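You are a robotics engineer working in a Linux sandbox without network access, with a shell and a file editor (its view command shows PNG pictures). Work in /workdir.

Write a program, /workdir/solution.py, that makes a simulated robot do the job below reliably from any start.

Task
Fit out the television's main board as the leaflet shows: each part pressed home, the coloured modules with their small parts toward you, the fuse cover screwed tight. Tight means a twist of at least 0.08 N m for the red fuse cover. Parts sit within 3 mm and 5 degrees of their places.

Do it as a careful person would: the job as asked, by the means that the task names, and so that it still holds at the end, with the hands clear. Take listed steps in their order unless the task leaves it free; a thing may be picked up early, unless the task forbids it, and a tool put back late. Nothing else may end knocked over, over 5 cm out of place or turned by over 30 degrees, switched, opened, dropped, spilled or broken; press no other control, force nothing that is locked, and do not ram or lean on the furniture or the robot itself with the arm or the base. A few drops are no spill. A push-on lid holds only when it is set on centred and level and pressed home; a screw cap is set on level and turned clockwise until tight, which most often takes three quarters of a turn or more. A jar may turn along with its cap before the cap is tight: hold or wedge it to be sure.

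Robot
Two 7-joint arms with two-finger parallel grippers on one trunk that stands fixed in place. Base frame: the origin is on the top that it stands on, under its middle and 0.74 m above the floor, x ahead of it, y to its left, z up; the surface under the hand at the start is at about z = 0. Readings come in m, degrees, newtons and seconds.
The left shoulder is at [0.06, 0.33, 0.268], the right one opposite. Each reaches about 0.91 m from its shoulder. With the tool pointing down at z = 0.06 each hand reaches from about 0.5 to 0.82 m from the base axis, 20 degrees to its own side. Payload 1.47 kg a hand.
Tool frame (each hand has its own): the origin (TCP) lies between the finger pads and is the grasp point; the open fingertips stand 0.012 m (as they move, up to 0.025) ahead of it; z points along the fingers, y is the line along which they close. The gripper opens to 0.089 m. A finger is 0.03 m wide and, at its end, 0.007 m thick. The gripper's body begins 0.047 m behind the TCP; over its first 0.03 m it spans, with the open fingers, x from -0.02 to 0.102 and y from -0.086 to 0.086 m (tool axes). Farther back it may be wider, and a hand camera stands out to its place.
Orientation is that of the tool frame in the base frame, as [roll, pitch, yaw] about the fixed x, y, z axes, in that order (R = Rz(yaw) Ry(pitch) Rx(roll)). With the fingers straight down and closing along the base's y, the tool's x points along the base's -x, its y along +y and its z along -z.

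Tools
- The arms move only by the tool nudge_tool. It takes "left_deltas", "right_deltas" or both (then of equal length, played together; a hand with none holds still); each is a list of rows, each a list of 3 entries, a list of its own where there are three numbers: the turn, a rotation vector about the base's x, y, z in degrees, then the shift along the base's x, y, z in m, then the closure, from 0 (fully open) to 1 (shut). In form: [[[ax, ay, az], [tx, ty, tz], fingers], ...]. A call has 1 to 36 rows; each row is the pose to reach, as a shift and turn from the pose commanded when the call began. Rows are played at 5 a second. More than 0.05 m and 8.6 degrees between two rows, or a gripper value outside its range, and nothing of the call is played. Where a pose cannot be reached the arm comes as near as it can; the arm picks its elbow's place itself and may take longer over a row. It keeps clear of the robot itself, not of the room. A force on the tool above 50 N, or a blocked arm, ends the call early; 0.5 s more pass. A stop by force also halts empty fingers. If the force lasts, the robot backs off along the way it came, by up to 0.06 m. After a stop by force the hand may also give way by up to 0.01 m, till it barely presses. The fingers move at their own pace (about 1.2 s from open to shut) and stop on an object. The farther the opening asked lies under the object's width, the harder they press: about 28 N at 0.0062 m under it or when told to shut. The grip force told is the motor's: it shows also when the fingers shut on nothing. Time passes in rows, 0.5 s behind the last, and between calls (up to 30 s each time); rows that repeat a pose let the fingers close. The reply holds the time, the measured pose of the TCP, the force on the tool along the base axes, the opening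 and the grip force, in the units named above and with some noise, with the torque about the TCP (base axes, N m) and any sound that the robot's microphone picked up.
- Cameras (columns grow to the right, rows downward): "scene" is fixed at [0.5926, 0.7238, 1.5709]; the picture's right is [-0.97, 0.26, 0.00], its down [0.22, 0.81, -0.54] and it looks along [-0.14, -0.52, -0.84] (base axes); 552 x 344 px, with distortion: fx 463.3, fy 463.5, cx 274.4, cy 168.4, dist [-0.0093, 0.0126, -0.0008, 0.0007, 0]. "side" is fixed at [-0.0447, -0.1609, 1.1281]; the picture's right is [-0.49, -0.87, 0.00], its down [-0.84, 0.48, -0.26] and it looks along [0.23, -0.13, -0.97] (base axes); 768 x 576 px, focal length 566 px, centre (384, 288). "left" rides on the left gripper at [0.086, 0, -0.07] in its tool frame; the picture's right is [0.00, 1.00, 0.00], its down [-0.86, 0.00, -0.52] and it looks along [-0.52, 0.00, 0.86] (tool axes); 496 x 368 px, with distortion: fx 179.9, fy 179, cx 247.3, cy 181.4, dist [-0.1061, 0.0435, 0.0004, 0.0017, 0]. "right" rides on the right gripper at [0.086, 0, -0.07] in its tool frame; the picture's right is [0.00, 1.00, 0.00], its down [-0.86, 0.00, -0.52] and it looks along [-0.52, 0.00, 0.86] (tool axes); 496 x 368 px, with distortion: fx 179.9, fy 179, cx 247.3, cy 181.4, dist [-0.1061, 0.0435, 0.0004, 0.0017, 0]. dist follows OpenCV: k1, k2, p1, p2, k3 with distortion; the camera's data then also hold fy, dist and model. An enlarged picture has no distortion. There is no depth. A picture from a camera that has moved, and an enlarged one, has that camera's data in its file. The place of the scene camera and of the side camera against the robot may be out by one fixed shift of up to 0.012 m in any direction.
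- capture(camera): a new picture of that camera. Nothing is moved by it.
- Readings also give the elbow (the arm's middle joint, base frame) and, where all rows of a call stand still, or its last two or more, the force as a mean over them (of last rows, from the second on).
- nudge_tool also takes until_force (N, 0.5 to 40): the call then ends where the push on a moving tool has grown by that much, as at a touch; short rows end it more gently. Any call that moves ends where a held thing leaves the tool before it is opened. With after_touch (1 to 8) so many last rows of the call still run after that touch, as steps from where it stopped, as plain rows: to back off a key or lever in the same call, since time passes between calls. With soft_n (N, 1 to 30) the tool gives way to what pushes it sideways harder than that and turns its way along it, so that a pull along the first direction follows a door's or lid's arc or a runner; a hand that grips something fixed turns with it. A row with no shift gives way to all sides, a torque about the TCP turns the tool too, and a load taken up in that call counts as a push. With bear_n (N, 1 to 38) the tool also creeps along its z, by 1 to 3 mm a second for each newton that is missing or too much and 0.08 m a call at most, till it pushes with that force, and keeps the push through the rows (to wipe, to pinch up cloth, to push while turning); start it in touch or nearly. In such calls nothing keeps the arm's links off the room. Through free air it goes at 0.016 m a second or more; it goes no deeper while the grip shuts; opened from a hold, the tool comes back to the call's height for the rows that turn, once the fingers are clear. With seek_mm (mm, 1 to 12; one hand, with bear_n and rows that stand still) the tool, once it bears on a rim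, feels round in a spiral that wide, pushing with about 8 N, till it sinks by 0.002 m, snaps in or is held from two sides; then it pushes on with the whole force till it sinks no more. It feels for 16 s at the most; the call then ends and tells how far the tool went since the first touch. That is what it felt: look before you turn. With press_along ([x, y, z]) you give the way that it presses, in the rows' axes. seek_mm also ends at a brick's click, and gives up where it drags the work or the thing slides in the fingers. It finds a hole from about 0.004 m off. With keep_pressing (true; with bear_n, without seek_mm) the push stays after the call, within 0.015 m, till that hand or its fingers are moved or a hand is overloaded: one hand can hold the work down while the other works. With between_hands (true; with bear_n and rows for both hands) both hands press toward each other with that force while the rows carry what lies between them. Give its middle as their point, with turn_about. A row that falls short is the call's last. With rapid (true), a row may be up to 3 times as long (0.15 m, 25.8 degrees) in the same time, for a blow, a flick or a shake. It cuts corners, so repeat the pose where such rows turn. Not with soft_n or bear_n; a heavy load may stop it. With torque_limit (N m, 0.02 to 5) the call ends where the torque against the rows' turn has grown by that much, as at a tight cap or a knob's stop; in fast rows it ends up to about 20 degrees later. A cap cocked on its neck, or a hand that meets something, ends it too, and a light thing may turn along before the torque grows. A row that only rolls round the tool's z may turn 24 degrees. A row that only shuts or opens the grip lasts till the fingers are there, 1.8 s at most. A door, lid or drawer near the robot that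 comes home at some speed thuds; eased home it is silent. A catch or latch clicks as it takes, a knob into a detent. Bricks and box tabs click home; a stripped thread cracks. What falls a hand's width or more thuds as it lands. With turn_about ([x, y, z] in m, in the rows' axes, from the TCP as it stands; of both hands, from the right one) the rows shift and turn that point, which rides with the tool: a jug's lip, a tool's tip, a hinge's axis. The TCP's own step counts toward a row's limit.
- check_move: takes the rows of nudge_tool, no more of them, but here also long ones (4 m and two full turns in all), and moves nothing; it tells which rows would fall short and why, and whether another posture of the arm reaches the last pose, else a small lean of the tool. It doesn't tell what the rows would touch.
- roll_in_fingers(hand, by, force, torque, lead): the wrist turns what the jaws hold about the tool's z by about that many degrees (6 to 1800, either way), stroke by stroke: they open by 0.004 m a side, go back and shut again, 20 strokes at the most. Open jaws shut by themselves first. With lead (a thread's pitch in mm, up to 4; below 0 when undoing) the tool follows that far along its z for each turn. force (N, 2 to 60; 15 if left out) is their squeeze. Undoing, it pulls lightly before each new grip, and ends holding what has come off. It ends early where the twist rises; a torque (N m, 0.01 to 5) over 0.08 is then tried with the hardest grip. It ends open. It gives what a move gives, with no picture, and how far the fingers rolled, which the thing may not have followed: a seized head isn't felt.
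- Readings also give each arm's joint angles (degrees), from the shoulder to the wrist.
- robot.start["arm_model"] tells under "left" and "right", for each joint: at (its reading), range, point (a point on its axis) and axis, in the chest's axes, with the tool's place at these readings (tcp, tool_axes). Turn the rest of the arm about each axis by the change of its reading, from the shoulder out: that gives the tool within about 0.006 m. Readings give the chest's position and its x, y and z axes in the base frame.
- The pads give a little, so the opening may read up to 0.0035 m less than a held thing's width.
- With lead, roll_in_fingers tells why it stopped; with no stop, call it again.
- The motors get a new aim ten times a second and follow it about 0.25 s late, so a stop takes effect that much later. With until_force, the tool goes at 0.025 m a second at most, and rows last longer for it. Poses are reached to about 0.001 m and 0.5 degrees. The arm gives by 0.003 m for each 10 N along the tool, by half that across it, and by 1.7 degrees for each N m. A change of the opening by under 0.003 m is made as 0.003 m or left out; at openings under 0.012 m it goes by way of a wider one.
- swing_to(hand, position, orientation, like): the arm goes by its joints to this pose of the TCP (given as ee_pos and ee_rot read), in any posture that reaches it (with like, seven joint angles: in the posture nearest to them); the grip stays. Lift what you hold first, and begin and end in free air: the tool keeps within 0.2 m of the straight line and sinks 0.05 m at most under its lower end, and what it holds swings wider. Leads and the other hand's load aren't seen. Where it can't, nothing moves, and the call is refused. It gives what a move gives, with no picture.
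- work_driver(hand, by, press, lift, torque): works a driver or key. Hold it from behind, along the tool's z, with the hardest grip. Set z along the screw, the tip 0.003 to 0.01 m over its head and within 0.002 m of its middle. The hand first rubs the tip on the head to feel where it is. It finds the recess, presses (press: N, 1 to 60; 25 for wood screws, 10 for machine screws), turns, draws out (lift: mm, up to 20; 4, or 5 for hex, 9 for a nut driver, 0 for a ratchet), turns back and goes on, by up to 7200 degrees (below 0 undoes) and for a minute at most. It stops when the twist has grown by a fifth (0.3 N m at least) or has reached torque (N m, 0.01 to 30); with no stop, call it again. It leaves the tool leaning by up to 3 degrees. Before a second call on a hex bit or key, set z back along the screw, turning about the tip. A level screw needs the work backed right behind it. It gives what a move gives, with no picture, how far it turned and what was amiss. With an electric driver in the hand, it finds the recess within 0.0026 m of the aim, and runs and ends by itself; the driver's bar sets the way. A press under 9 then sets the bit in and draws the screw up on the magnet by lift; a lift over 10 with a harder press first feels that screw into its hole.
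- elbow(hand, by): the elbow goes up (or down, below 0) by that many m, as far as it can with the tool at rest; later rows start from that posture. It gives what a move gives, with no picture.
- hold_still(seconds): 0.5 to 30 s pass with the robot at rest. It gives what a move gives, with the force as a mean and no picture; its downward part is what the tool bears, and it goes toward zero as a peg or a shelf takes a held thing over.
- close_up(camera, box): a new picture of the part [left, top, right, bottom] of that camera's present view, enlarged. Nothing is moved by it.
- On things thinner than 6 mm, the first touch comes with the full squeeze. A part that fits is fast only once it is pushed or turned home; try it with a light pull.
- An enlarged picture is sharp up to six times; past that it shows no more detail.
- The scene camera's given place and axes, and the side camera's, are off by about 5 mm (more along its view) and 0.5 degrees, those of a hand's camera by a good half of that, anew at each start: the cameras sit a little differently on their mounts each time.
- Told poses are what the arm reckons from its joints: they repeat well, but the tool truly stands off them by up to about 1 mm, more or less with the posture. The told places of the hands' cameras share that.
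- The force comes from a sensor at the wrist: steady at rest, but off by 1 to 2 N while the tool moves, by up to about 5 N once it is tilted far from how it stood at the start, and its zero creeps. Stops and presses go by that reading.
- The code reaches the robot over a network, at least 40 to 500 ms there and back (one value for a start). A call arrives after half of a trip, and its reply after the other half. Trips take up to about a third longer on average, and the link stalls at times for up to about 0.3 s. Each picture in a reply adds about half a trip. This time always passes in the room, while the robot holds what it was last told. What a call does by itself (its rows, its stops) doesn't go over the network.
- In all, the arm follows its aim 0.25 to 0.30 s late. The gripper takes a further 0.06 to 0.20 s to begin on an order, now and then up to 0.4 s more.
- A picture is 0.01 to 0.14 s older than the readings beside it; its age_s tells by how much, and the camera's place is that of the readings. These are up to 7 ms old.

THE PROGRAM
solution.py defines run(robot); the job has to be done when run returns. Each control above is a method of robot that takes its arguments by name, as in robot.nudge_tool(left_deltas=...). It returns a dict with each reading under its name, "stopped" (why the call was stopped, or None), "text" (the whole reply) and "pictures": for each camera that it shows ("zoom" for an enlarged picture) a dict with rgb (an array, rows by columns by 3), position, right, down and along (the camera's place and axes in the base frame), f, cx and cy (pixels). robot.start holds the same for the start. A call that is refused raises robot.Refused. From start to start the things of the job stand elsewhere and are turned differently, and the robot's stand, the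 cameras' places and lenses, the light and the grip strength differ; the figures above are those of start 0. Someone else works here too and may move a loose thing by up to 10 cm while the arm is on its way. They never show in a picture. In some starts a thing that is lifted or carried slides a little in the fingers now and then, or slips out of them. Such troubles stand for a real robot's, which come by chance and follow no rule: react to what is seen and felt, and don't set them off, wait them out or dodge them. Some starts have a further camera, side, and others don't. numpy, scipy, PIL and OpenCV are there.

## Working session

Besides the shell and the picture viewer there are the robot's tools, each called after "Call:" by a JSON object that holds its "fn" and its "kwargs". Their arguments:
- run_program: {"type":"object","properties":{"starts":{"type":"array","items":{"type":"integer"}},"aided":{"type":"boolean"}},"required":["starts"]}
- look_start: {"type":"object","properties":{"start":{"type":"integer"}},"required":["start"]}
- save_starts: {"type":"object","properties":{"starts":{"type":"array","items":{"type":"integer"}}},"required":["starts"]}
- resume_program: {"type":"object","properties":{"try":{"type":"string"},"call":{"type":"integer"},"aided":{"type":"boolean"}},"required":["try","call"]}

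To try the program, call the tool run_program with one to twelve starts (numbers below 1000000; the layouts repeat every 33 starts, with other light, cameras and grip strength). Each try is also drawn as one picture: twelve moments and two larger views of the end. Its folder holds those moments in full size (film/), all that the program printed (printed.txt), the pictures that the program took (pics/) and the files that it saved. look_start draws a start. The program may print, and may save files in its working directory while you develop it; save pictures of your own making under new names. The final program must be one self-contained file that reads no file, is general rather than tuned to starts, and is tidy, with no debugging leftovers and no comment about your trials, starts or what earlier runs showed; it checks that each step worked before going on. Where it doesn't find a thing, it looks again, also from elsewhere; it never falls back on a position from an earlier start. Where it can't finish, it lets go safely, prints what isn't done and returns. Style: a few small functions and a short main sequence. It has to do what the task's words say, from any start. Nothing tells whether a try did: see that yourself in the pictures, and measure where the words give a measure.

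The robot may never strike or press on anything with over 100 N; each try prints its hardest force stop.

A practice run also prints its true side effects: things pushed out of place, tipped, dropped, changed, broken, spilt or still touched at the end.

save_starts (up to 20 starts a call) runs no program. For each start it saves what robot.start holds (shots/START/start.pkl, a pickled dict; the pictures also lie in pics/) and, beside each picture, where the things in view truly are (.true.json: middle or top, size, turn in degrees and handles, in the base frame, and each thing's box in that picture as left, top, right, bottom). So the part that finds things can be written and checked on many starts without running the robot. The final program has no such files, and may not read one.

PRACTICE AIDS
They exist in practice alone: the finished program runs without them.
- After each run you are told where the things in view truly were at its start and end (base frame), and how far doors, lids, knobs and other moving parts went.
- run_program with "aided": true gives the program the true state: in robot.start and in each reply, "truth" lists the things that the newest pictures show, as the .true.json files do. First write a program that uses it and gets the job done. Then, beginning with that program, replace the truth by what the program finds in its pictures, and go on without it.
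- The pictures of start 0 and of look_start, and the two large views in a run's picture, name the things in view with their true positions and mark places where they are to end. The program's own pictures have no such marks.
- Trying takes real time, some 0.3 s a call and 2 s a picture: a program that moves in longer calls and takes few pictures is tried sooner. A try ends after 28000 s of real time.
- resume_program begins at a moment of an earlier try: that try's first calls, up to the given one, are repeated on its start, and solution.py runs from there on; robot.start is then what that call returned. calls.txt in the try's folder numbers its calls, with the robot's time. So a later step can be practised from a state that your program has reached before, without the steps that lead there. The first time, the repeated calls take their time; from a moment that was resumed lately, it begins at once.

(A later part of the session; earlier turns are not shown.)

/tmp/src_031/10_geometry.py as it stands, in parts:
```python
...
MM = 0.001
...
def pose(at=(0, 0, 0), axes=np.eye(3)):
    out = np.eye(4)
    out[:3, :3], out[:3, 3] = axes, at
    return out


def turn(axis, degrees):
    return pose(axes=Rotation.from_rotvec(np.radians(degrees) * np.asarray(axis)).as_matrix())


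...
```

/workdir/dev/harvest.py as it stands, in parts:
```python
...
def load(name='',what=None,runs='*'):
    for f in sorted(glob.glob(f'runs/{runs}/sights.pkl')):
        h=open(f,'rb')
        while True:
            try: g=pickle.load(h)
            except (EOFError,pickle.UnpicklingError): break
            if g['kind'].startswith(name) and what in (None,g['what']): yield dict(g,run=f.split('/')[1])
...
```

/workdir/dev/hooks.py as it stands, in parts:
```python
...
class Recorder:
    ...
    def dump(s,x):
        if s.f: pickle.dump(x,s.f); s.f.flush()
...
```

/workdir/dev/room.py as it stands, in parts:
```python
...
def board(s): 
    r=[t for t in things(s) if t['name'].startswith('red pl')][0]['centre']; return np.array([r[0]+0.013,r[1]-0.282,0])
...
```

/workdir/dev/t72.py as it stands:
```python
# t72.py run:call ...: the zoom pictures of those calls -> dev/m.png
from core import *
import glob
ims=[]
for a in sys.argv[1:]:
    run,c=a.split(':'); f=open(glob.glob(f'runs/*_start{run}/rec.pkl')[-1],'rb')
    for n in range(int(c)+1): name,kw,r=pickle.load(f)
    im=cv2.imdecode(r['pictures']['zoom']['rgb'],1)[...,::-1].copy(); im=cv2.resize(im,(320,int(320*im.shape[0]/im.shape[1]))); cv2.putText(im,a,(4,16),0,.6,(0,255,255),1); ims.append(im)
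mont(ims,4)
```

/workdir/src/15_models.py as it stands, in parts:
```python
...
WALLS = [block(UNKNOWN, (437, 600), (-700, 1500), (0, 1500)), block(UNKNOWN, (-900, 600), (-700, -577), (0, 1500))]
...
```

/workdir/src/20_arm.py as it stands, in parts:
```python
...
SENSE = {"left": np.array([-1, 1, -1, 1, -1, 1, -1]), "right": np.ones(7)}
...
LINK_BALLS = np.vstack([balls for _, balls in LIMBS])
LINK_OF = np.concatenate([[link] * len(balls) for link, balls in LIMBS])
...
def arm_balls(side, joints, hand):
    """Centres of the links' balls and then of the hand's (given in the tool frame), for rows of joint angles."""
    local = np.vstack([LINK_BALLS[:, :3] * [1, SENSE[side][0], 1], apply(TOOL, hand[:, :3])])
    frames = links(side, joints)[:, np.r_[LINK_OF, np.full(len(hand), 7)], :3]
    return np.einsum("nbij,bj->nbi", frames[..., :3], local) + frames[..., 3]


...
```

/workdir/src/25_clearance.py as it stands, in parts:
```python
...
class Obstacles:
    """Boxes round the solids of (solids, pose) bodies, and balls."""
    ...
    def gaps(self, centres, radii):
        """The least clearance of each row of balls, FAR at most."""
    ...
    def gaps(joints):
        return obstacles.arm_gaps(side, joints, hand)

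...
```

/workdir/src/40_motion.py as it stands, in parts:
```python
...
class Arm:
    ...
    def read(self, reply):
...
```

View /workdir/runs/039_start504/film.png

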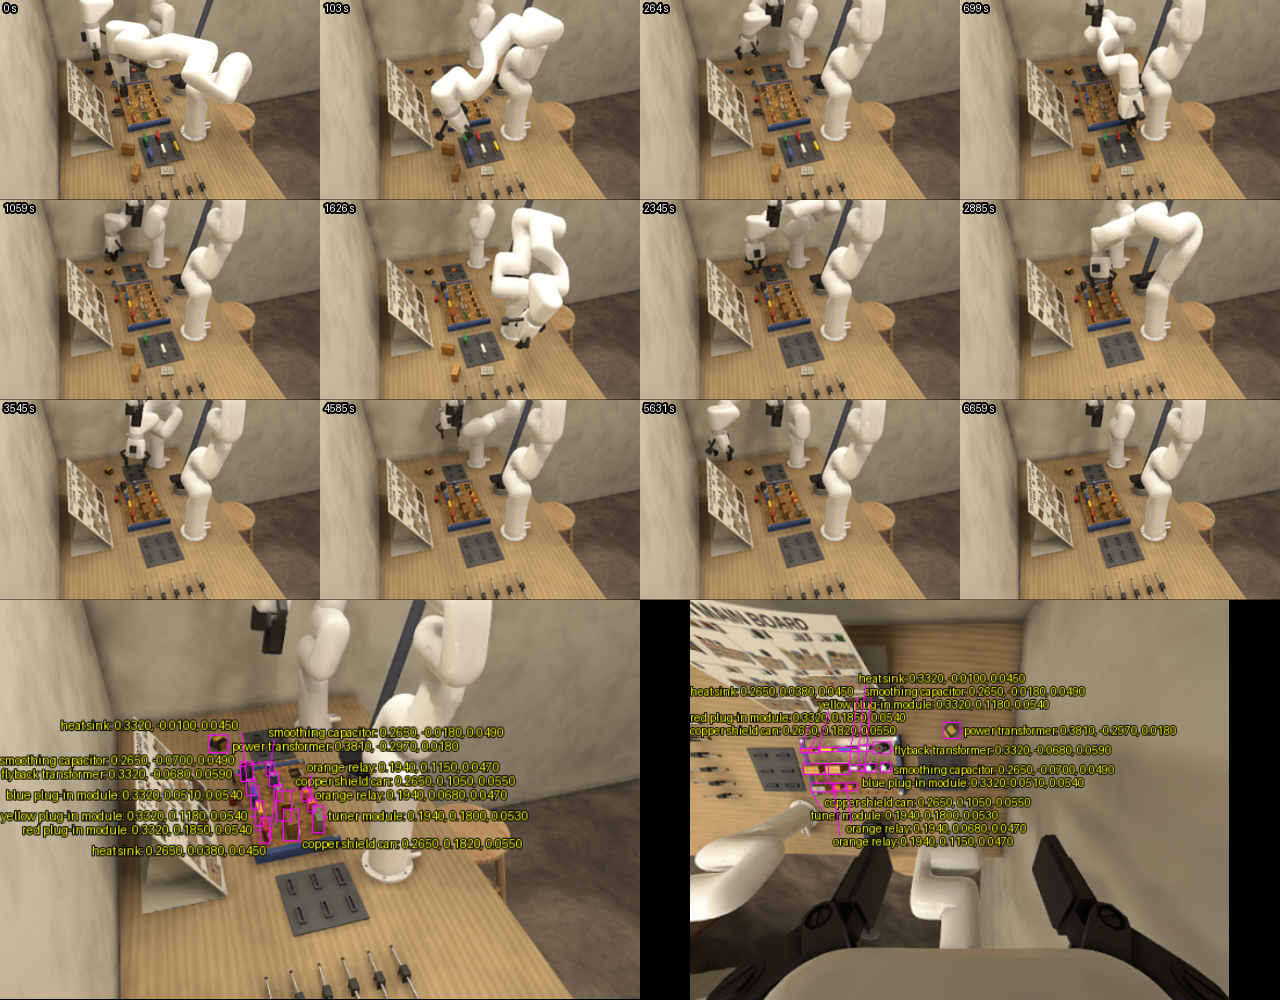

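```bash
cd /workdir/dev && export OMP_NUM_THREADS=1 OPENBLAS_NUM_THREADS=1; grep -n "inspect.* fuse \[ *1[89][0-9] -3[12]" ../runs/039_start504/log.txt | cut -c1-200; grep close_up ../runs/039_start504/calls.txt | awk '$1>1680 && $1<1745 || $1<80 {printf "%s ", $1}'; echo; sed -n 1,16p ../runs/039_start504/log.txt | cut -c1-200; cat core.py rec.py same.py t64.py
```

```text
10: 105   168 inspect(2s) fuse [ 189 -326   21] -> NOTHING  (fus:0.44 fus*:0.46)
24: 284   461 inspect(2s) fuse [ 186 -325   22] -> NOTHING  (fus:0.40 fus*:0.40)
67: 582   944 inspect(2s) fuse [ 188 -326   21] ->  [ 184.  -324.2   14.7] z[-11  42  90] y[97 25  0]  (fus:0.45 fus*:0.49)
254:1693  2843 inspect(2s) fuse [ 184 -324   15] -> NOTHING  (fus:0.47 fus*:0.33)
256:1706  2860 inspect(2s) fuse [ 188 -326   20] -> NOTHING  (fus:0.38 fus*:0.33)
259:1742  2914 inspect(2s) fuse [ 186 -325   21] -> NOTHING  (fus:0.39 fus*:0.39)
273:1960  3256 inspect(2s) fuse [ 186 -326   22] -> NOTHING  (fus:0.39 fus*:0.37)
280:2091  3464 inspect(2s) fuse [ 183 -327   19] -> NOTHING  (fus:0.41 fus*:0.33)
299:2312  3796 inspect(2s) fuse [ 188 -326   20] -> NOTHING  (fus:0.40 fus*:0.37)
304:2362  3875 inspect(2s) fuse [ 185 -325   22] -> NOTHING  (fus:0.39 fus*:0.32)
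313:2574  4216 inspect fuse [ 185 -326   22] -> NOTHING  (fus:0.38 fus*:0.42)
329:2811  4585 inspect(2s) fuse [ 183 -326   20] -> NOTHING  (fus:0.39 fus*:0.40)
338:2928  4764 inspect(2s) fuse [ 188 -326   22] -> NOTHING  (fus:0.45 fus*:0.29)
341:2964  4822 inspect(2s) fuse [ 183 -328   20] -> NOTHING  (fus:0.38 fus*:0.35)
344:2987  4857 inspect(2s) fuse [ 188 -325   22] -> NOTHING  (fus:0.38 fus*:0.38)
346:3000  4874 inspect(2s) fuse [ 188 -325   22] -> NOTHING  (fus:0.45 fus*:0.34)
347:3012  4890 inspect(2s) fuse [ 185 -326   21] ->  [ 184.4 -325.7   18.1] z[-6 35 93] y[99 17  0]  (fus:0.40 fus*:0.43)
349:3022  4904 inspect(2s) fuse [ 184 -326   18] -> NOTHING  (fus:0.41 fus*:0.31)
351:3035  4921 inspect(2s) fuse [ 188 -326   20] -> NOTHING  (fus:0.40 fus*:0.35)
354:3069  4976 inspect(2s) fuse [ 188 -325   23] -> NOTHING  (fus:0.44 fus*:0.42)
356:3082  4994 inspect fuse [ 188 -326   20] -> NOTHING  (fus:0.48 fus*:0.44)
357:3095  5012 inspect fuse [ 183 -327   19] -> NOTHING  (fus:0.39 fus*:0.37)
370:3297  5322 inspect(2s) fuse [ 184 -324   20] -> NOTHING  (fus:0.42 fus*:0.34)
386:3549  5691 inspect(2s) fuse [ 184 -324   21] -> NOTHING  (fus:0.45 fus*:0.36)
397:3683  5884 inspect(2s) fuse [ 188 -326   19] -> NOTHING  (fus:0.40 fus*:0.34)
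399:3707  5921 inspect(2s) fuse [ 187 -326   21] -> NOTHING  (fus:0.41 fus*:0.39)
410:3896  6212 inspect(2s) fuse [ 189 -326   22] -> NOTHING  (fus:0.47 fus*:0.44)
417:4012  6390 inspect(2s) fuse [ 184 -325   23] -> NOTHING  (fus:0.41 fus*:0.48)
5 8 11 13 18 21 24 27 32 35 38 41 47 51 56 61 64 68 73 76 1688 1693 1698 1701 1706 1710 1714 1720 1725 1728 1734 1737 1742 
  13    17 locate_bench(5s) [258.8  58.9  -0. ] leaflet [192.6  61.1  -0. ]
  27    42 calibrate(2s) left mount [ 2.1  0.9 -9.6 -0.   0.1 -0.2] board [259.3  60.3  -0.7  -0.   -0.   -0.1]
  41    66 calibrate(2s) right mount [-0.7 -1.8 -0.9 -0.1 -0.3  0.2] board [259.   59.9  -0.7  -0.1  -0.    0.2]
  41    66 ==== STEP 0 blue module
  56    94 inspect(3s) green mod [309 341  30] ->  [306.8 342.9  32.1] z[  0   0 100] y[  0 100   0]  (gre:0.62)
  64   107 inspect(2s) blue modu [309 429  29] ->  [306.  428.5  30.8] z[  0   0 100] y[  0 100   0]  (blu:0.63)
  73   122 inspect(2s) red modul [248 341  31] ->  [245.6 342.9  30.7] z[ -1   0 100] y[  0 100   0]  (red:0.60)
  81   133 inspect(2s) yellow mo [188 428  30] ->  [185.2 428.5  29.9] z[ -1   0 100] y[  0 100   0]  (yel:0.53)
  89   144 inspect(2s) white mod [249 429  28] ->  [245.3 428.7  30.2] z[  0   0 100] y[  0 100   0]  (whi:0.61)
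 105   168 inspect(2s) fuse [ 189 -326   21] -> NOTHING  (fus:0.44 fus*:0.46)
 121   192 inspect(2s) shield ca [388 503  27] ->  [386.5 503.1  26.7] z[  0   0 100] y[-47 -88   0]  (shi:0.73)
 130   207 inspect(2s) shield ca [396 373  24] ->  [393.3 371.8  27. ] z[  0   0 100] y[ 89 -46   0]  (shi:0.88)
 142   228 inspect(2s) tuner [257 517   6] ->  [255.5 515.2   8.4] z[23 97 -1] y[-97  23   0]  (tun:0.65)
 152   243 inspect(5s) flyback t [398  94  12] ->  [397.1  95.6  16.1] z[ 95 -32   1] y[32 95  0]  (pow:0.21 fly:0.39 pow*:0.16 fly*:0.39)
 164   265 inspect(2s) power tra [ 381 -301   16] ->  [ 381.9 -296.3   19.5] z[ 59 -81   0] y[-81 -59   1]  (pow:0.60)
 174   282 inspect(2s) capacitor [ 376 -164    9] ->  [ 376.7 -162.6   12.3] z[29 96 -2] y[ 96 -29   0]  (cap:0.49 cap*:0.45)
import glob,json,pickle,sys,time
sys.path.insert(0,'/workdir/dev')
for _f in sorted(glob.glob('/workdir/src/[0-8]*.py')): exec(compile(open(_f).read(),_f,'exec'))
from mont import mont
np.set_printoptions(precision=2,suppress=True,linewidth=200)
def pic(f):
    d=json.load(open(f[:-4]+'.json')); d['rgb']=cv2.imread(f)[...,::-1].copy(); return d
def draw(view,bodies,K=2,others=(),crop=None):
    sight=Sight(view,list(others))
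    im=cv2.resize(view.rgb[...,::-1].astype(np.uint8),None,fx=K,fy=K,interpolation=cv2.INTER_CUBIC); allp=[]
    for solids,T in bodies:
        e=Edges(sight,solids,T,1); p,w=e.points,e.weight
        uv=(view.project(apply(T,p))+0.5)*K-0.5; allp+=list(uv)
        for q,ww in zip(uv,w): cv2.circle(im,tuple(int(round(c*16)) for c in q),14,(0,255,0) if ww>.7 else (255,0,255),-1,cv2.LINE_AA,4)
    if crop and allp:
        lo=np.maximum(np.min(allp,0)-crop,0).astype(int); hi=(np.max(allp,0)+crop).astype(int); im=im[lo[1]:hi[1],lo[0]:hi[0]]
    return im
def fit_dims(make,dims,items,sig=3.0,reaches=(2,1,1,0.6),fixed=(),leeway=None,verbose=True):
    """items: list of [T,views]; make(dims)->solids. Joint fit of dims and each item's pose."""
    keys=[k for k in dims if k not in fixed]; dims=dict(dims); d0=dict(dims); n=len(keys)
    leeway=spread([5,5,0.3],[.1,.1,5]) if leeway is None else leeway; leeway=leeway.diagonal(); T0=[it[0] for it in items]
    for reach in reaches:
        base=make(dims); pert=[make({**dims,k:dims[k]+1e-3}) for k in keys]; rows=[]
        for ii,(T,views) in enumerate(items):
            for v in views:
                eye=apply(inverse(T),v.eye)
                def pts(solids):
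                    out=[]
                    for s,b in zip(solids,base):
                        if s.edges.shape!=b.edges.shape: s=b
                        o=s.outline(eye); ob=b.outline(eye)
                        if len(o[0])!=len(ob[0]): o=ob
                        out.append(o[0]+o[1])
                    return np.concatenate(out)
                allp=pts(base); v.sight=getattr(v,'sight',None) or Sight(v,list(getattr(v,'others',()))); e=Edges(v.sight,base,T,reach); p,w=e.points,e.weight
                if len(p)<5: continue
                from scipy.spatial import cKDTree
                idx=cKDTree(allp).query(p)[1]
                width,pix,nor,where,st=e.width,e.pixels,e.normal,e.where,e.strength
                J=np.zeros((len(p),n+6*len(items)))
                for j in range(n):
                    ch=[i for i,(s,b) in enumerate(zip(pert[j],base)) if s.edges.shape!=b.edges.shape or s.bevel!=b.bevel or not np.array_equal(s.edges,b.edges)]
                    if ch: J[:,j]=((v.project(apply(T,pts([pert[j][i] if i in ch else base[i] for i in range(len(base))])[idx]))-pix)*nor).sum(1)/1e-3
                for j in range(6): J[:,n+6*ii+j]=((v.project(apply(displaced(T,np.eye(6)[j]*1e-6),p))-pix)*nor).sum(1)/1e-6
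                rows.append((J,where,st,w,width))
        x=np.zeros(n+6*len(items)); pw=np.r_[np.full(n,sig),np.tile(leeway,len(items))]**-2.
        xp=np.r_[[d0[k]-dims[k] for k in keys],np.concatenate([step_between(it[0],t0) for it,t0 in zip(items,T0)])]
        for narrow in (.6,.5,.4,.35,.3,.3,.3,.3):
            A=np.diag(pw); b=pw*(xp-x); fs=0;tt=0
            for J,where,st,w,width in rows:
                sg=max(.7,narrow*width); miss=where-(J@x)[:,None]; sh=st*np.exp(-.5*(miss/sg)**2); su=sh.sum(1); m=(sh*miss).sum(1)/(su+1e-9); tr=w*su/(su+.15)/(2*sg)**2
                A+=J.T@(J*tr[:,None]); b+=J.T@(m*tr); fs+=w@sh.max(1); tt+=w.sum()
            x+=np.linalg.solve(A,b)
        for j,k in enumerate(keys): dims[k]+=x[j]
        for ii,it in enumerate(items): it[0]=displaced(it[0],x[n+6*ii:n+6*ii+6])
    sd=np.sqrt(np.diag(np.linalg.inv(A)))
    if verbose: print('support %.2f'%(fs/tt),' '.join('%s=%.2f%s'%(k,dims[k],'?' if sd[j]>0.3 else '') for j,k in enumerate(keys)))
    return dims
def dataset(run):
    d=pickle.load(open(run+'/data.pkl','rb'))
    for v in d['views']: v['pic']['rgb']=cv2.imdecode(v['pic']['rgb'],1)
    return d
class Cam:
    def __init__(s,wood,mount=np.eye(4)): s.wood,s.mount,s.offset=wood,mount,np.zeros(3)
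import pickle,cv2,numpy as np,glob
def records(run):
    f=open(glob.glob(f'/workdir/runs/{run}')[0]+'/rec.pkl','rb'); out=[]
    while True:
        try: out.append(pickle.load(f))
        except EOFError: return out
def unslim(r):
    return {**r,'pictures':{k:{**p,'rgb':cv2.imdecode(p['rgb'],1)} for k,p in r['pictures'].items()}}
class Stop(BaseException): pass
class Replay:
    class Refused(Exception): pass
    def __init__(s,run,until=10**9): s.R=records(run); s.start=unslim(s.R[0][2]); s.k=0; s.until=until
    def __getattr__(s,name):
        def f(**kw):
            s.k+=1
            if s.k>=len(s.R) or s.k>s.until or s.R[s.k][0]!=name: raise Stop(s.k)
            r=s.R[s.k][2]
            if isinstance(r,str): raise s.Refused(r)
            return unslim(r)
        return f
def replay(run,until=10**9,patch=None):
    """Runs the try's own program on its replies; returns its globals, with the calls of some functions in CALLS."""
    G={'REPLAY':int(run.split('start')[1])+33*4*1000,'__name__':'sol'}
    import sys,types; m=types.ModuleType('sol'); m.__dict__.update(G); sys.modules['sol']=m; G=m.__dict__
    exec(compile(open(f'/workdir/runs/{run}/solution.py').read(),'sol','exec'),G)
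    if patch: patch(G)
    try: G['run'](Replay(run,until))
    except Stop as e: G['STOPPED']=e
    return G
# replays a recorded try on the present solution.py and checks that it gives the same calls
import sys,types,time,numpy as np
from rec import *
run=sys.argv[1]
class Check(Replay):
    def __getattr__(s,name):
        def f(**kw):
            s.k+=1
            if s.k>=len(s.R): raise Stop(('end',s.k))
            n,k,r=s.R[s.k]
            if n!=name or repr(k)!=repr(kw): raise Stop(('differs',s.k,n,name,k,kw))
            if isinstance(r,str): raise s.Refused(r)
            return unslim(r)
        return f
m=types.ModuleType('sol'); sys.modules['sol']=m; G=m.__dict__
exec(compile(open('/workdir/solution.py').read(),'sol','exec'),G)
robot=Check(run)
ins=G['insert']
def insert(c,a,put):
    p=a.part; ins(c,a,put)
    if p.kind.snaps: G['looks_seated'](c,a,p)
G['insert']=insert
try: G['run'](robot); print('same to the end',robot.k,len(robot.R)-1)
except Stop as e: print(str(e)[:1500])
print(time.process_time())
# t64.py run calls (a-b): arguments and readings
from core import *
import re
run=sys.argv[1]; want=set()
for a in sys.argv[2:]: lo,*hi=map(int,a.split('-')); want|=set(range(lo,(hi or [lo])[0]+1))
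L=open(f'runs/{run}/log.txt').read(); b=np.array(re.findall(r'calibrate.*board \[(.*?)\]',L)[-1].split(),float); board=pose(b[:3]*MM)@turn(Z,b[5])
lf=board@pose(np.array(re.search(r'leaflet \[(.*?)\]',L)[1].split(),float)*MM)@LEAFLET_LEAN
G=dict(wall=Obstacles([(WALLS,board)],[]),rods=Obstacles([(SURROUNDS[2:],board)],[]),leaf=Obstacles([(LEAFLET,lf)],[]),stand=Obstacles([(STAND,np.eye(4))],MAST))
f=open(f'runs/{run}/rec.pkl','rb'); I=lambda v:np.round(v).astype(int)
for n in range(max(want)+1):
    name,kw,r=pickle.load(f)
    if n not in want or name=='close_up': continue
    s=kw.get('hand') or ('left' if 'left_deltas' in kw else 'right')
    if isinstance(r,str): print(n,s[0],'REFUSED',I(np.array(kw['position'])*1e3),I(kw['like']*SENSE[s])); continue
    q=np.array(r[s+'_joint angles'])*SENSE[s]; c=arm_balls(s,q[None],np.empty((0,4)))
    near={k:int(1e3*o.gaps(c[:,LINK_OF>=2],LINK_BALLS[LINK_OF>=2,3])[0]) for k,o in G.items()}
    print(n,name[:5],s[0],I(np.array(r[s+'_ee_pos'])*1e3),'q',I(q),'F',I(r[s+'_contact_force']),'o %.1f'%(r[s+'_opening']*1e3),{k:v for k,v in near.items() if v<39},('to %s'%I(kw['like']*SENSE[s]) if name=='swing_to' else 'by %s'%(np.array(kw[s+'_deltas'][-1][1])*1e3).round(1)) if r.get('stopped') else '',(r.get('stopped') or '')[20:60])
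```

```bash
cd /workdir && export OMP_NUM_THREADS=1 OPENBLAS_NUM_THREADS=1; grep close_up runs/039_start504/calls.txt | awk '$1>90 && $1<110 {printf "%s ", $1}'; PYTHONPATH=dev python3 dev/t72.py 504:105 504:1688 504:1693 504:1698 504:1701 504:1706 504:1737 504:1742; PYTHONPATH=dev python3 dev/t64.py 039_start497 676-696; grep -B4 -A4 "was blocked" runs/039_start497/log.txt | cut -c1-250
```

```text
97 100 105  651   957 ==== STEP 4 heat sink
 661   968 inspect(2s) heat sink [483 -48  10] ->  [482.7 -48.2   9.9] z[28 96  1] y[ 96 -28   3]  (hea:0.49 hea*:0.46)
 661   968 first_move right stopovers 2 cost 3.5 lean 13/15 w 34.0 open 41/48 tool [22.9 12.4 17. ] to [154.7  51.3   9. ]
 672   991 take   sup 0.76 0.76 refined [ 0.6 -0.5  1.  -0.5  1.5  1.1] opening 34.0
 687  1014    . swing_to stopped (right hand): the arm was blocked (upper arm on something outside); the commanded pose is now the meas []
 687  1014 SETBACK the right arm didn't arrive: stopped (right hand): the arm was blocked (upper arm on something outside); the commanded pose is now the measured one
 687  1014 move_on right stopovers 2 cost 0.8 lean 15/15 w 34.0 open 0/48 tool [22.7 12.6 17. ] to [186.4  99.8   9. ]
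 695  1025 check_hold   sup 0.40 0.71 change [ 0.2 -0.1  1.3  0.1 -3.2  0.1] z[-100    0   -1] 
 699  1034 touch_down   by [-0.3  0.8 -4.3] force [0.  0.2 0.4] over floor 8.6
 715  1056 inspect(3s) heat sink [169 100  11] ->  [169.8 100.2   9.1] z[-100    2    0] y[  -2 -100   -1]  (hea:0.51 hea*:0.48)Traceback (most recent call last):
  File "/workdir/dev/t72.py", line 2, in <module>
    from core import *
  File "/workdir/dev/core.py", line 3, in <module>
    for _f in sorted(glob.glob('/workdir/src/[0-8]*.py')): exec(compile(open(_f).read(),_f,'exec'))
                                                           ~~~~^^^^^^^^^^^^^^^^^^^^^^^^^^^^^^^^^^^^
  File "/workdir/src/00_head.py", line 9, in <module>
    import cv2
ModuleNotFoundError: No module named 'cv2'
Traceback (most recent call last):
  File "/workdir/dev/t64.py", line 2, in <module>
    from core import *
  File "/workdir/dev/core.py", line 3, in <module>
    for _f in sorted(glob.glob('/workdir/src/[0-8]*.py')): exec(compile(open(_f).read(),_f,'exec'))
                                                           ~~~~^^^^^^^^^^^^^^^^^^^^^^^^^^^^^^^^^^^^
  File "/workdir/src/00_head.py", line 9, in <module>
    import cv2
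ModuleNotFoundError: No module named 'cv2'
```

View /workdir/dev/m.png

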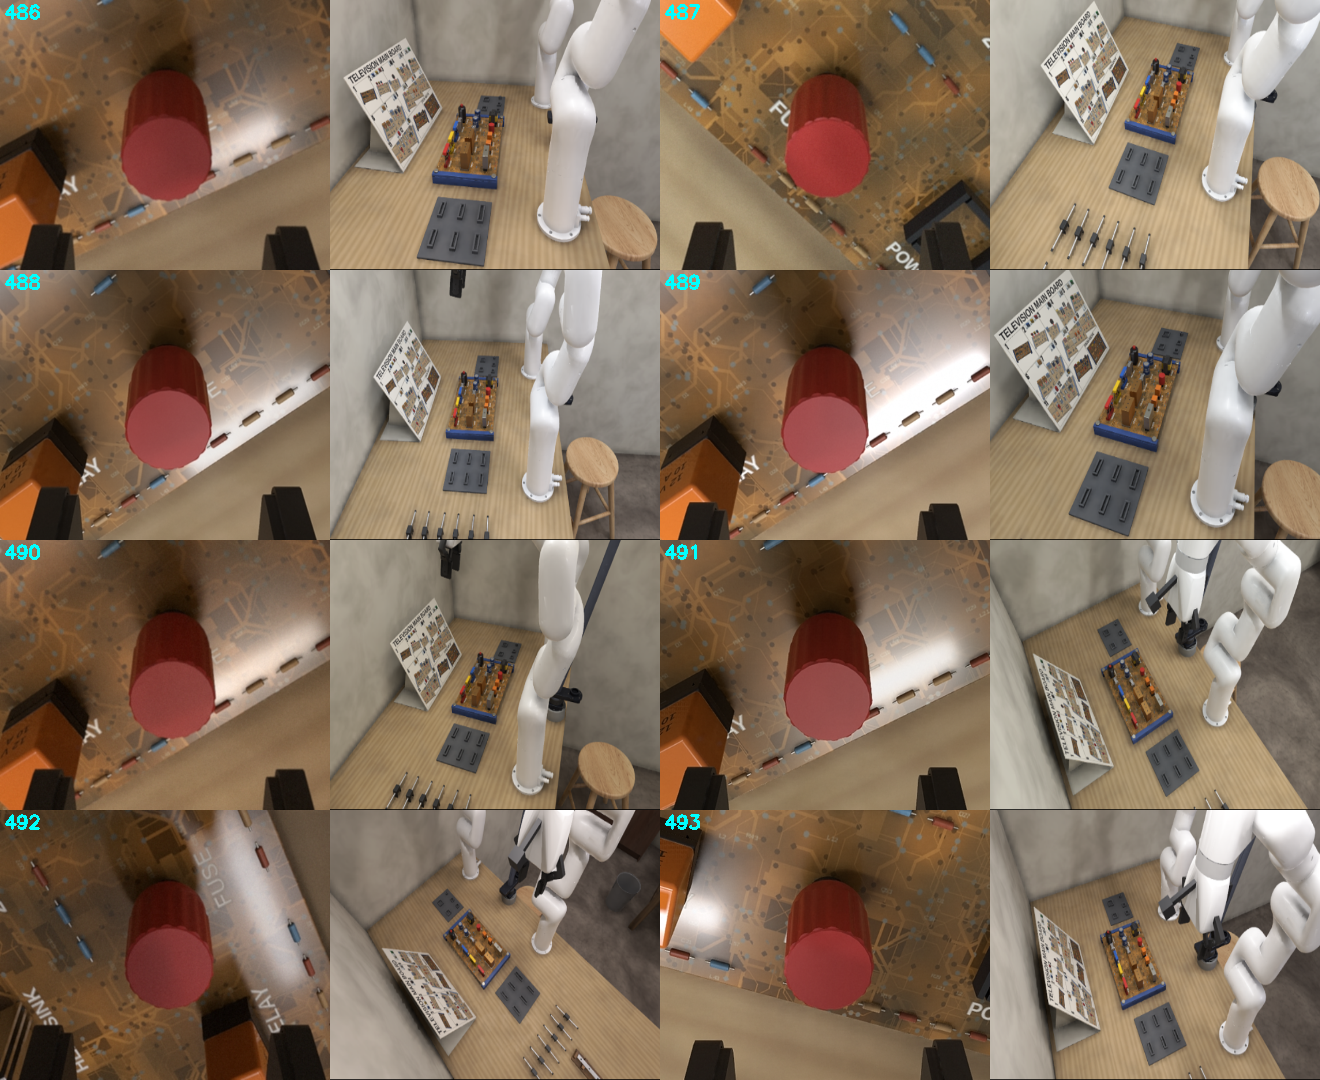

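```bash
cd /workdir && export OMP_NUM_THREADS=1 OPENBLAS_NUM_THREADS=1; python3 dev/t72.py 504:100 504:105 504:1688 504:1693 504:1698 504:1701 504:1706 504:1742; python3 dev/t64.py 039_start497 672-696
```

```text
672 nudge r [495 -51  34] q [  25   32    4  106   10   53 -142] F [1 0 0] o 34.0 {}  
673 nudge r [515 -52  35] q [  24   34    4  101    9   55 -143] F [0 1 0] o 34.0 {}  
674 nudge r [514 -52 134] q [  23   26    5   98    8   68 -141] F [0 1 0] o 34.0 {}  
675 swing l [329 330 618] q [ -3 -20   1  68   1 122   0] F [0 0 0] o 88.8 {}  
676 swing r [494 -16 166] q [  20   26   12   93    9   74 -128] F [ 1  1 -1] o 34.0 {}  
677 swing r [470  14 203] q [  18   25   18   89   10   80 -116] F [0 1 0] o 34.0 {}  
678 swing r [443  39 241] q [  16   25   23   85   12   86 -105] F [ 0  1 -1] o 34.0 {}  
679 swing r [412  80 194] q [ 14  30  34  88   6  79 -92] F [0 1 0] o 34.0 {}  
680 swing r [370 124 164] q [ 12  36  45  91   0  72 -80] F [0 1 0] o 34.0 {}  
681 swing r [322 168 155] q [ 10  40  56  95  -6  64 -67] F [0 1 0] o 34.0 {}  
682 swing r [269 211 170] q [  7  46  66  98 -12  58 -54] F [ 0  1 -1] o 34.0 {}  
683 swing r [218 176 138] q [  1  55  76 107 -23  60 -46] F [0 1 0] o 34.0 {}  
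684 swing r [184 150 141] q [ -6  65  86 114 -36  63 -36] F [ 0  1 -1] o 34.0 {}  
685 swing r [171 133 169] q [-13  75  96 122 -49  65 -26] F [0 1 0] o 34.0 {}  
686 swing r [184 119 216] q [-20  85 106 130 -63  67 -16] F [1 0 0] o 34.0 {}  
687 swing r [218 102 274] q [-30  88 114 138 -72  64  -8] F [ 0  1 -1] o 34.0 {'wall': 24} to [-26  99 118 138 -79  73  -5] : the arm was blocked (upper arm on some
688 swing l [329 330 618] q [ -3 -20   1  68   1 122  -1] F [0 0 0] o 88.8 {}  
689 swing r [209 114 222] q [-27  86 107 137 -73  62 -20] F [0 1 0] o 34.0 {}  
690 swing r [200 119 168] q [-24  83 100 136 -74  60 -33] F [0 1 0] o 34.0 {}  
691 swing r [191 118 114] q [-20  80  92 135 -76  59 -45] F [0 1 0] o 34.0 {}  
692 swing r [174 119 111] q [ -8  74  94 125 -66  72 -81] F [0 1 0] o 34.0 {}  
693 swing r [168 115 111] q [   2   62   89  117  -57   79 -119] F [ 0  1 -1] o 34.0 {}  
694 swing r [170 113 106] q [  13   55   82  110  -52   86 -156] F [0 1 0] o 34.0 {}  
696 nudge r [169 114 106] q [  16   56   80  106  -51   89 -157] F [ 0  1 -1] o 34.0 {}  
```

View /workdir/dev/m.png

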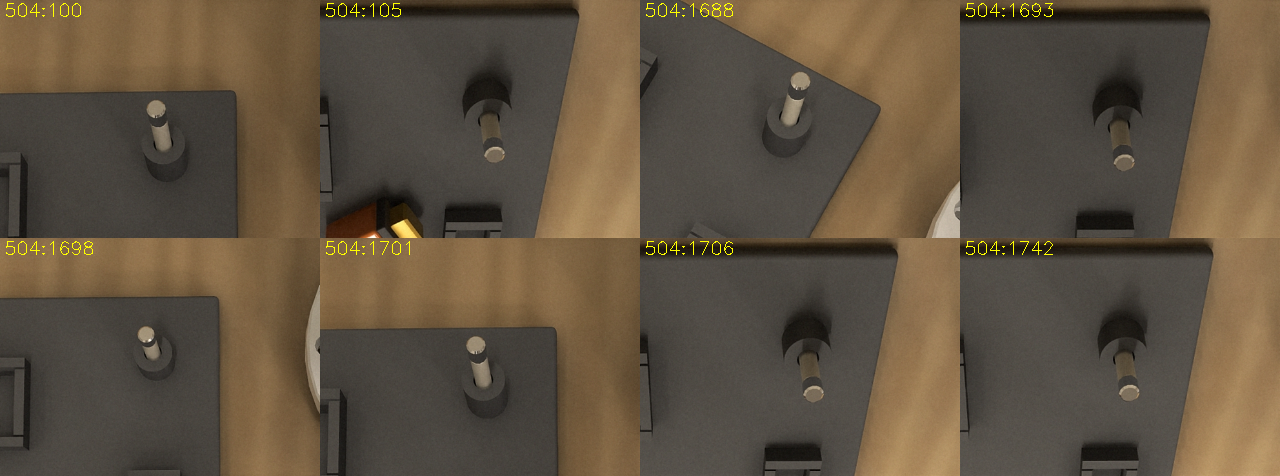

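```bash
cd /workdir && export OMP_NUM_THREADS=1 OPENBLAS_NUM_THREADS=1; cat > dev/t77.py <<'E'
# t77.py 'runs glob': swings whose reached posture differs from the one asked, and links near walls
from core import *
import re
I=lambda v:np.round(v).astype(int)
rows=[]
for d in sorted(sum((glob.glob('/workdir/runs/'+g) for g in sys.argv[1:]),[])):
    try: L=open(d+'/log.txt').read(); f=open(d+'/rec.pkl','rb')
    except FileNotFoundError: continue
    b=np.array(re.findall(r'calibrate.*board \[(.*?)\]',L)[-1].split(),float); board=pose(b[:3]*MM)@turn(Z,b[5])
    wall=Obstacles([(WALLS,board)],[]); n=-1; last={}
    while True:
        try: name,kw,r=pickle.load(f)
        except EOFError: break
        n+=1
        if isinstance(r,str) or name=='close_up': continue
        now={s:np.array(r[s+'_joint angles'])*SENSE[s] for s in SENSE}
        if name=='swing_to':
            s=kw['hand']; q=now[s]; like=np.array(kw['like'])*SENSE[s]
            c=arm_balls(s,np.array([q,like]),np.empty((0,4)))
            g=wall.gaps(c[:,LINK_OF>=2],LINK_BALLS[LINK_OF>=2,3])
            rows.append((d[-12:],n,s,last[s],like,q,np.linalg.norm(c[0]-c[1],axis=1).max(),g,np.linalg.norm(np.array(kw['position'])-r[s+'_ee_pos']),r.get('stopped'),board[1,3]))
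        last=now
pickle.dump(rows,open('/tmp/swings.pkl','wb'))
m=np.array([r[6] for r in rows]); print(len(rows),'misses mm',np.percentile(m,[50,90,99,99.9,100])*1e3)
for r in rows:
    if r[6]>0.03 or r[7][0]<0.025 or r[9]: print(r[0],r[1],r[2][0],'from',I(r[3]),'like',I(r[4]),'got',I(r[5]-r[4]),'miss %.0f'%(r[6]*1e3),'wall',I(r[7]*1e3),'tcp %.0f'%(r[8]*1e3),(r[9] or '')[20:50])
E
timeout 570 python3 dev/t77.py '03[123]_*' '03[89]_*' | cut -c1-200 | tail -70
```

```text
039_start500 882 l from [-42  24 -35 106  15  55 -74] like [-38  19 -38 111  15  59  14] got [ -3   2   3  -3  -1  -2 -43] miss 14 wall [40 40] tcp 21  the held thing left the tool;
039_start500 1027 r from [ 34  11 -63 123  14  58 -14] like [ 22  14 -57 118  29  68  40] got [-2 -1  2  0 -1 -1  1] miss 4 wall [20 20] tcp 0 
039_start500 1328 r from [ -68  -40   10  161   16   86 -108] like [ -83  -32  -13  163   10   81 -156] got [ 2  0 -2  0 -1  0  1] miss 7 wall [22 22] tcp 0 
039_start501 100 r from [  2 -40  -2 116  -1  99 -74] like [   3  -60   -2  163   -2   76 -148] got [ 2  0 -2  0 -2  0  2] miss 12 wall [21 32] tcp 0 
039_start501 204 r from [-47  -6  38 138  15  48  30] like [-64 -11  49 141  36  47  80] got [ 4  1 -4  0 -1 -1  1] miss 5 wall [20 22] tcp 0 
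039_start501 524 l from [   8   58 -105  144   92  132   68] like [   6  101 -112  150  106  126   68] got [ 2 -6  1  0 -3 -6 -1] miss 33 wall [40 40] tcp 1 
039_start501 986 r from [ 28 -25  19 116  -5  90 -41] like [ 39 -43  36 160   9  69 -60] got [0 0 0 0 0 0 0] miss 1 wall [14 14] tcp 1 
039_start501 1074 r from [ 48  32 -64 107  36  69   2] like [ 44  37 -69 104  52  77  48] got [-1 -2  2  0 -2 -1  1] miss 9 wall [21 21] tcp 1 
039_start501 1289 r from [-19  -6  25 135   7  69 -12] like [-41  -8  27 141  30  45  84] got [ 4  0 -4  0  0  0  0] miss 4 wall [12 14] tcp 1 
039_start501 1326 r from [ 53   6 -55 131  23  49  44] like [ 71  11 -86 130  38  51  80] got [0 0 0 0 0 0 0] miss 2 wall [17 17] tcp 0 
039_start501 1524 r from [ 58 -23  14 143  17  42  12] like [ 42 -35  26 153  35  51  50] got [0 0 0 0 0 0 0] miss 1 wall [23 23] tcp 1 
039_start502 201 r from [-48  16  18 110   1  62 -14] like [-40  24  10  99   5  73  28] got [-2  0  2  0 -1  0  0] miss 3 wall [23 24] tcp 0 
039_start502 577 r from [-27   7   6 110  20  70  18] like [-10  28 -29  96  11  78 -12] got [-1  0  1  0  0  0  0] miss 2 wall [17 18] tcp 1 
039_start502 1180 l from [  4  53 -90 127  58  69  63] like [  9  47 -90 124  51  69  43] got [0 0 0 0 0 0 0] miss 1 wall [40 40] tcp 0  the held thing left the tool;
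039_start502 1545 r from [ -7  20 -10 112   9  49  58] like [ -5  14  -6 119  10  47  53] got [ 0  0 -1  0  0  0  1] miss 3 wall [40 40] tcp 4 : the held thing left the tool
039_start502 1578 r from [-14  10  -9 126  13  46 -84] like [ -30   10    1  125   16   53 -130] got [ 2  0 -2  0  0  0  0] miss 2 wall [40 40] tcp 0 : the held thing left the tool
039_start502 1590 r from [-42   3   5 132  -7  34 -90] like [ -70   -1   30  139  -14   26 -148] got [ 27   0 -27   0   0   0   0] miss 30 wall [40 40] tcp 0 
039_start502 1603 r from [-37  14   5 110  20  63  27] like [-12  29 -28  94  11  79 -12] got [-1  0  1  0  0  0  0] miss 3 wall [11 12] tcp 1 
039_start502 1647 r from [ -1  19 -28 100  23  75  26] like [ -8   9 -34 125  31  46  88] got [ 2  0 -2  0  0  0  0] miss 2 wall [23 22] tcp 0 
039_start502 1732 r from [ -6   5 -15 134   4  40 148] like [ -4   2 -12 137   5  40 144] got [-1  2 -3 -2 -1  0  3] miss 32 wall [40 40] tcp 35 : the held thing left the tool
039_start503 716 r from [ 38  20 -73 118  30  60  17] like [ 25  26 -71 116  45  68  52] got [ 1  1 -1  0  1  1  0] miss 5 wall [19 18] tcp 0 
039_start503 1094 r from [-50  27  21 112  36  76 -92] like [ -52   32   20  110   38   81 -142] got [0 0 0 0 0 0 0] miss 1 wall [20 20] tcp 0 
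039_start503 1372 r from [ -8 -63 -71 155 -53  65 141] like [ -8 -46 -58 148 -44  70 140] got [ 1 -1 -1  0 -1  1  1] miss 7 wall [19 20] tcp 1 
039_start503 1386 r from [ -6  20 -31 124 -25  90 152] like [-19   3 -25 129 -19  90 123] got [ 7  0 -7  0  0  0  0] miss 8 wall [24 23] tcp 1 
039_start504 103 r from [-18 -47  18 159  12  85  84] like [-42 -60   5 163  18  88  48] got [ 1  0 -1  0  0  0  0] miss 4 wall [22 23] tcp 0 
039_start504 282 r from [-19 -48  18 159  12  86  84] like [-42 -60   5 163  18  89  48] got [ 1  0 -1  0  0  0  0] miss 4 wall [22 24] tcp 1 
039_start504 286 r from [-38 -48  14 160  37  84  68] like [-37 -26  21 142  19  71  90] got [ 1  0 -1  0  0  0  0] miss 3 wall [24 26] tcp 0 
039_start504 554 r from [  8  14 -12  96   3  86  -5] like [ 14  26  -4  95 -13  72 -44] got [-1  0  1  0 -1  0  0] miss 3 wall [20 21] tcp 1 
039_start504 580 r from [-18 -47  18 159  12  85  84] like [-42 -60   5 163  18  88  48] got [ 1  0 -1  0  0  0  1] miss 4 wall [22 23] tcp 1 
039_start504 594 r from [ 1 22 10 99 -2 73 -8] like [  3  26  10  95 -18  73 -40] got [-1  0  1  0 -1  0  0] miss 2 wall [23 23] tcp 0 
039_start504 603 r from [ 11  10  -1 113   3  65  11] like [ 13  26  -2  94 -13  72 -44] got [-1  0  1  0 -1  0  0] miss 3 wall [16 17] tcp 0 
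039_start504 644 r from [-42 -35  37 147  22  62 -42] like [ -39  -34   17  158   12   55 -152] got [ 2  0 -2  0 -1  0  1] miss 6 wall [13 15] tcp 1 
039_start504 704 r from [-42  12 104 131  -6  67  19] like [-35   3  88 129   2  67   1] got [ 0  6  1  0 -6  0  5] miss 31 wall [40 40] tcp 0 
039_start504 1292 r from [ -9 -20   1 151  -7  50  26] like [-19 -21   8 152   4  49  76] got [ 2  0 -2  0 -1  0  1] miss 4 wall [24 26] tcp 1 
039_start504 1344 r from [  6  16 -13 109   6  83 -10] like [ 22  29 -36  98  24  89   8] got [-1  0  1  0 -1  0  1] miss 3 wall [21 20] tcp 1 
039_start504 1373 r from [ -3 -10  -3 143  -9  46  21] like [-16 -11   8 143   2  48  80] got [ 3  0 -3  0 -1  0  1] miss 3 wall [25 26] tcp 1 
039_start504 1550 r from [-55 -33  46 141  16  63 -35] like [-94 -29  71 136  28  76 -12] got [ 3  3 -2  0 -3 -2  2] miss 19 wall [12 18] tcp 1 
039_start504 1634 r from [   2  -35  -11  166  -24   33 -139] like [ 15 -23 -11 152  -9  52 -96] got [0 0 0 0 0 0 0] miss 1 wall [22 22] tcp 1 
039_start504 1638 r from [ 50  16 -61 117  11  89 -33] like [ 63  26 -81 124  22  84 -25] got [-1 -3  2  0 -2 -1  2] miss 13 wall [18 22] tcp 0 
039_start504 1639 r from [ 62  23 -79 124  20  84 -23] like [  77   35 -101  132   34   80  -16] got [ 0 -1  0  0 -1  0  1] miss 3 wall [21 21] tcp 1 
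039_start504 1691 r from [ -2 -48  17 162  10  79  82] like [-41 -61   5 165  18  88  48] got [ 1  0 -1  0  0  0  0] miss 4 wall [24 25] tcp 1 
039_start504 1704 r from [-21 -48  21 159  13  85  83] like [-42 -60   5 163  18  88  48] got [ 1  0 -1  0  0  0  0] miss 4 wall [22 23] tcp 0 
039_start504 1740 r from [-22 -48  21 159  13  86  82] like [-42 -60   5 164  18  89  48] got [ 1  0 -1  0  0  0  1] miss 3 wall [23 23] tcp 1 
039_start504 1958 r from [-21 -48  20 159  13  86  82] like [-42 -60   5 163  18  89  48] got [ 1  0 -1  0  0  0  0] miss 4 wall [23 23] tcp 0 
039_start504 2089 r from [-19 -47  18 159  12  86  84] like [-41 -61   4 164  17  89  48] got [ 1  0 -1  0  0  0  1] miss 4 wall [22 22] tcp 0 
039_start504 2310 r from [-21 -48  21 159  13  85  83] like [-42 -60   5 164  18  88  48] got [ 1  0 -1  0  0  0  0] miss 4 wall [23 23] tcp 0 
039_start504 2360 r from [-21 -49  21 159  13  86  82] like [-42 -61   5 164  18  89  48] got [ 1  0 -1  0  0  0  1] miss 4 wall [23 24] tcp 0 
039_start504 2421 r from [ 22 -22  19 122  13  70   6] like [ 40 -43  36 151  25  68 -92] got [ 2  1 -1  0 -1 -1  1] miss 8 wall [17 19] tcp 1 
039_start504 2435 r from [-12 -10  24 130   3  55  47] like [-30  -3  23 124   1  59 112] got [ 5  0 -5  0  0  0  0] miss 6 wall [23 23] tcp 0 
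039_start504 2530 r from [  16  -30    4  129   13   99 -106] like [  21  -34    8  159   20   89 -160] got [ 1  0 -1  0  0  0  0] miss 4 wall [18 22] tcp 0 
039_start504 2572 r from [-21 -49  21 159  13  86  83] like [-42 -61   4 164  18  89  48] got [1 0 0 0 0 0 0] miss 3 wall [23 23] tcp 0 
039_start504 2809 r from [-21 -49  20 159  13  86  83] like [-42 -61   4 164  17  89  48] got [ 1  0 -1  0  0  0  0] miss 4 wall [22 23] tcp 0 
039_start504 2913 r from [-20 -48  19 159  13  85  83] like [-41 -60   4 163  17  88  48] got [1 0 0 0 0 0 0] miss 2 wall [20 19] tcp 1 
039_start504 2926 r from [-21 -48  21 158  13  86  83] like [-42 -60   5 163  18  89  48] got [ 1  0 -1  0  0  0  0] miss 4 wall [22 23] tcp 1 
039_start504 2962 r from [-21 -49  20 159  13  86  82] like [-41 -60   4 164  17  89  48] got [ 1  0 -1  0  0  0  0] miss 3 wall [21 21] tcp 0 
039_start504 2985 r from [-21 -48  21 158  13  86  83] like [-42 -60   5 163  18  89  48] got [ 1  0 -1  0  0  0  0] miss 5 wall [23 24] tcp 1 
039_start504 2998 r from [-21 -48  21 158  13  86  82] like [-42 -60   5 163  18  89  48] got [1 0 0 0 0 0 1] miss 4 wall [24 23] tcp 1 
039_start504 3010 r from [-23 -50  22 159  14  86  82] like [-42 -61   4 164  18  89  48] got [ 1  0 -1  0  0  0  0] miss 4 wall [22 23] tcp 0 
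039_start504 3020 r from [-23 -50  23 159  14  86  82] like [-41 -61   4 164  18  88  48] got [ 1  0 -1  0  0  0  0] miss 3 wall [23 23] tcp 0 
039_start504 3033 r from [-21 -48  21 158  13  85  83] like [-42 -60   5 163  18  88  48] got [1 0 0 0 0 0 1] miss 4 wall [24 23] tcp 0 
039_start504 3067 r from [-21 -48  21 158  14  86  83] like [-42 -60   5 163  18  89  48] got [ 1  0 -1  0  0  0  1] miss 4 wall [23 24] tcp 1 
039_start504 3080 r from [-21 -48  21 159  13  85  83] like [-42 -60   5 163  18  88  48] got [ 1  0 -1  0  0  0  0] miss 4 wall [22 22] tcp 0 
039_start504 3093 r from [-23 -50  22 159  14  86  82] like [-41 -61   4 164  17  89  48] got [ 1  0 -1  0  0  0  0] miss 3 wall [22 22] tcp 0 
039_start504 3295 r from [-22 -49  21 159  14  86  83] like [-42 -61   5 164  18  89  48] got [ 1  0 -1  0  0  0  0] miss 4 wall [24 25] tcp 1 
039_start504 3547 r from [-22 -49  21 159  13  86  82] like [-42 -61   5 164  18  89  48] got [ 1  0 -1  0  0  0  0] miss 4 wall [24 25] tcp 0 
039_start504 3681 r from [-21 -48  21 159  13  85  83] like [-42 -60   5 164  18  88  48] got [ 1  0 -1  0  0  0  0] miss 4 wall [23 23] tcp 1 
039_start504 3705 r from [-21 -48  20 159  13  86  83] like [-42 -60   5 163  18  88  48] got [ 1  0 -1  0  0  0  0] miss 3 wall [22 23] tcp 1 
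039_start504 3894 r from [-18 -47  18 158  12  85  84] like [-42 -60   5 163  18  88  48] got [1 0 0 0 0 0 1] miss 3 wall [23 23] tcp 0 
039_start504 4010 r from [-18 -48  18 159  12  86  84] like [-42 -61   5 163  18  89  48] got [ 1  0 -1  0  0  0  0] miss 4 wall [22 24] tcp 1 
039_start504 4046 r from [  0 -20   0  68   0 122   0] like [-11   4   5 117   0  60  84] got [ 2  0 -2  0  0  0  0] miss 2 wall [23 22] tcp 1 
```

```bash
cd /workdir && export OMP_NUM_THREADS=1 OPENBLAS_NUM_THREADS=1; cat > dev/t78.py <<'E'
from core import *
I=lambda v:np.round(v).astype(int)
rows=pickle.load(open('/tmp/swings.pkl','rb'))
m=np.array([r[6] for r in rows]); print(len(rows),'misses mm',np.percentile(m,[50,90,99,99.9,100])*1e3)
for r in rows:
    if (r[6]>0.04 or r[7][0]<0.008) and 'held thing' not in (r[9] or ''): print(r[0][-3:],r[1],r[2][0],'like',I(r[4]),'got',I(r[5]-r[4]),'miss %.0f'%(r[6]*1e3),'wall',I(r[7]*1e3),'tcp %.0f'%(r[8]*1e3),(r[9] or '')[20:50])
Q=np.array([r[4] for r in rows])
for j in range(7):
    edges=np.percentile(Q[:,j],[0,.1,1,5,50,95,99,99.9,100]); k=np.clip(np.searchsorted(edges,Q[:,j])-1,0,7)
    print(j+1,I(edges),[int(np.percentile(m[k==i],95)*1e3) for i in range(8)])
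E
python3 dev/t78.py | cut -c1-170
```

```text
27366 misses mm [  2.61   9.35  22.28  32.43 133.67]
455 1368 r like [-18   1   2 132  -1  47 -24] got [ 41   0 -40   0   1   0   0] miss 45 wall [40 40] tcp 1 
461 1660 r like [ 60  95 -89 116  -3 118  87] got [ -3 -26  11   0  -8   3  23] miss 134 wall [40 40] tcp 1 
463 157 l like [-55   1  56 127 -10  69 -24] got [ 46   0 -46   0   0   0   0] miss 51 wall [40 40] tcp 1 
463 159 l like [-55   1  56 127 -10  69 -24] got [ 46   0 -46   0   0   0   0] miss 51 wall [40 40] tcp 1 
463 515 r like [  4  68 132  97 -93 111 142] got [-12 -14  -9   0  15 -16  -1] miss 84 wall [40 40] tcp 1 
465 1048 r like [-46  50  -7  58 -17  91 -48] got [  0  -8   1  13  -3 -10   6] miss 43 wall [40 31] tcp 8 : the force on the tool passed
475 1750 r like [-102  -57   80  109  -37   77  -45] got [ 1 10  5 -1 -9  6  6] miss 48 wall [40 40] tcp 1 
497 687 r like [-26  99 118 138 -79  73  -5] got [ -4 -10  -4   0   7 -10  -3] miss 57 wall [25 40] tcp 4 : the arm was blocked (upper a
500 522 r like [  34   99 -140  104   92  137   25] got [ 16 -18  17   1 -18 -22   3] miss 116 wall [40 40] tcp 0 
1 [-131 -110  -88  -62    0   62   87  115  135] [14, 26, 19, 10, 13, 21, 20, 8]
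2 [-112  -86  -67  -51   -9   46   67   89  111] [34, 28, 22, 11, 10, 20, 27, 95]
3 [-140 -118 -103  -81   -3   63   92  112  154] [32, 27, 21, 11, 8, 22, 21, 45]
4 [ 27  40  56  68 126 163 169 170 176] [9, 6, 4, 10, 16, 17, 13, 16]
5 [-161 -130  -67  -38    0   46   87  129  153] [9, 25, 23, 9, 11, 21, 29, 21]Traceback (most recent call last):
  File "/workdir/dev/t78.py", line 10, in <module>
    print(j+1,I(edges),[int(np.percentile(m[k==i],95)*1e3) for i in range(8)])
                            ~~~~~~~~~~~~~^^^^^^^^^^^^
    return _quantile_unchecked(
        a, q, axis, out, overwrite_input, method, keepdims, weights)
    return _ureduce(a,
                    func=_quantile_ureduce_func,
    ...<5 lines>...
                    overwrite_input=overwrite_input,
                    method=method)
    r = func(a, **kwargs)
    result = _quantile(arr,
                       quantiles=q,
    ...<2 lines>...
                       out=out,
                       weights=wgt)
    slices_having_nans = np.isnan(arr[-1, ...])
                                  ~~~^^^^^^^^^
IndexError: index -1 is out of bounds for axis 0 with size 0
```

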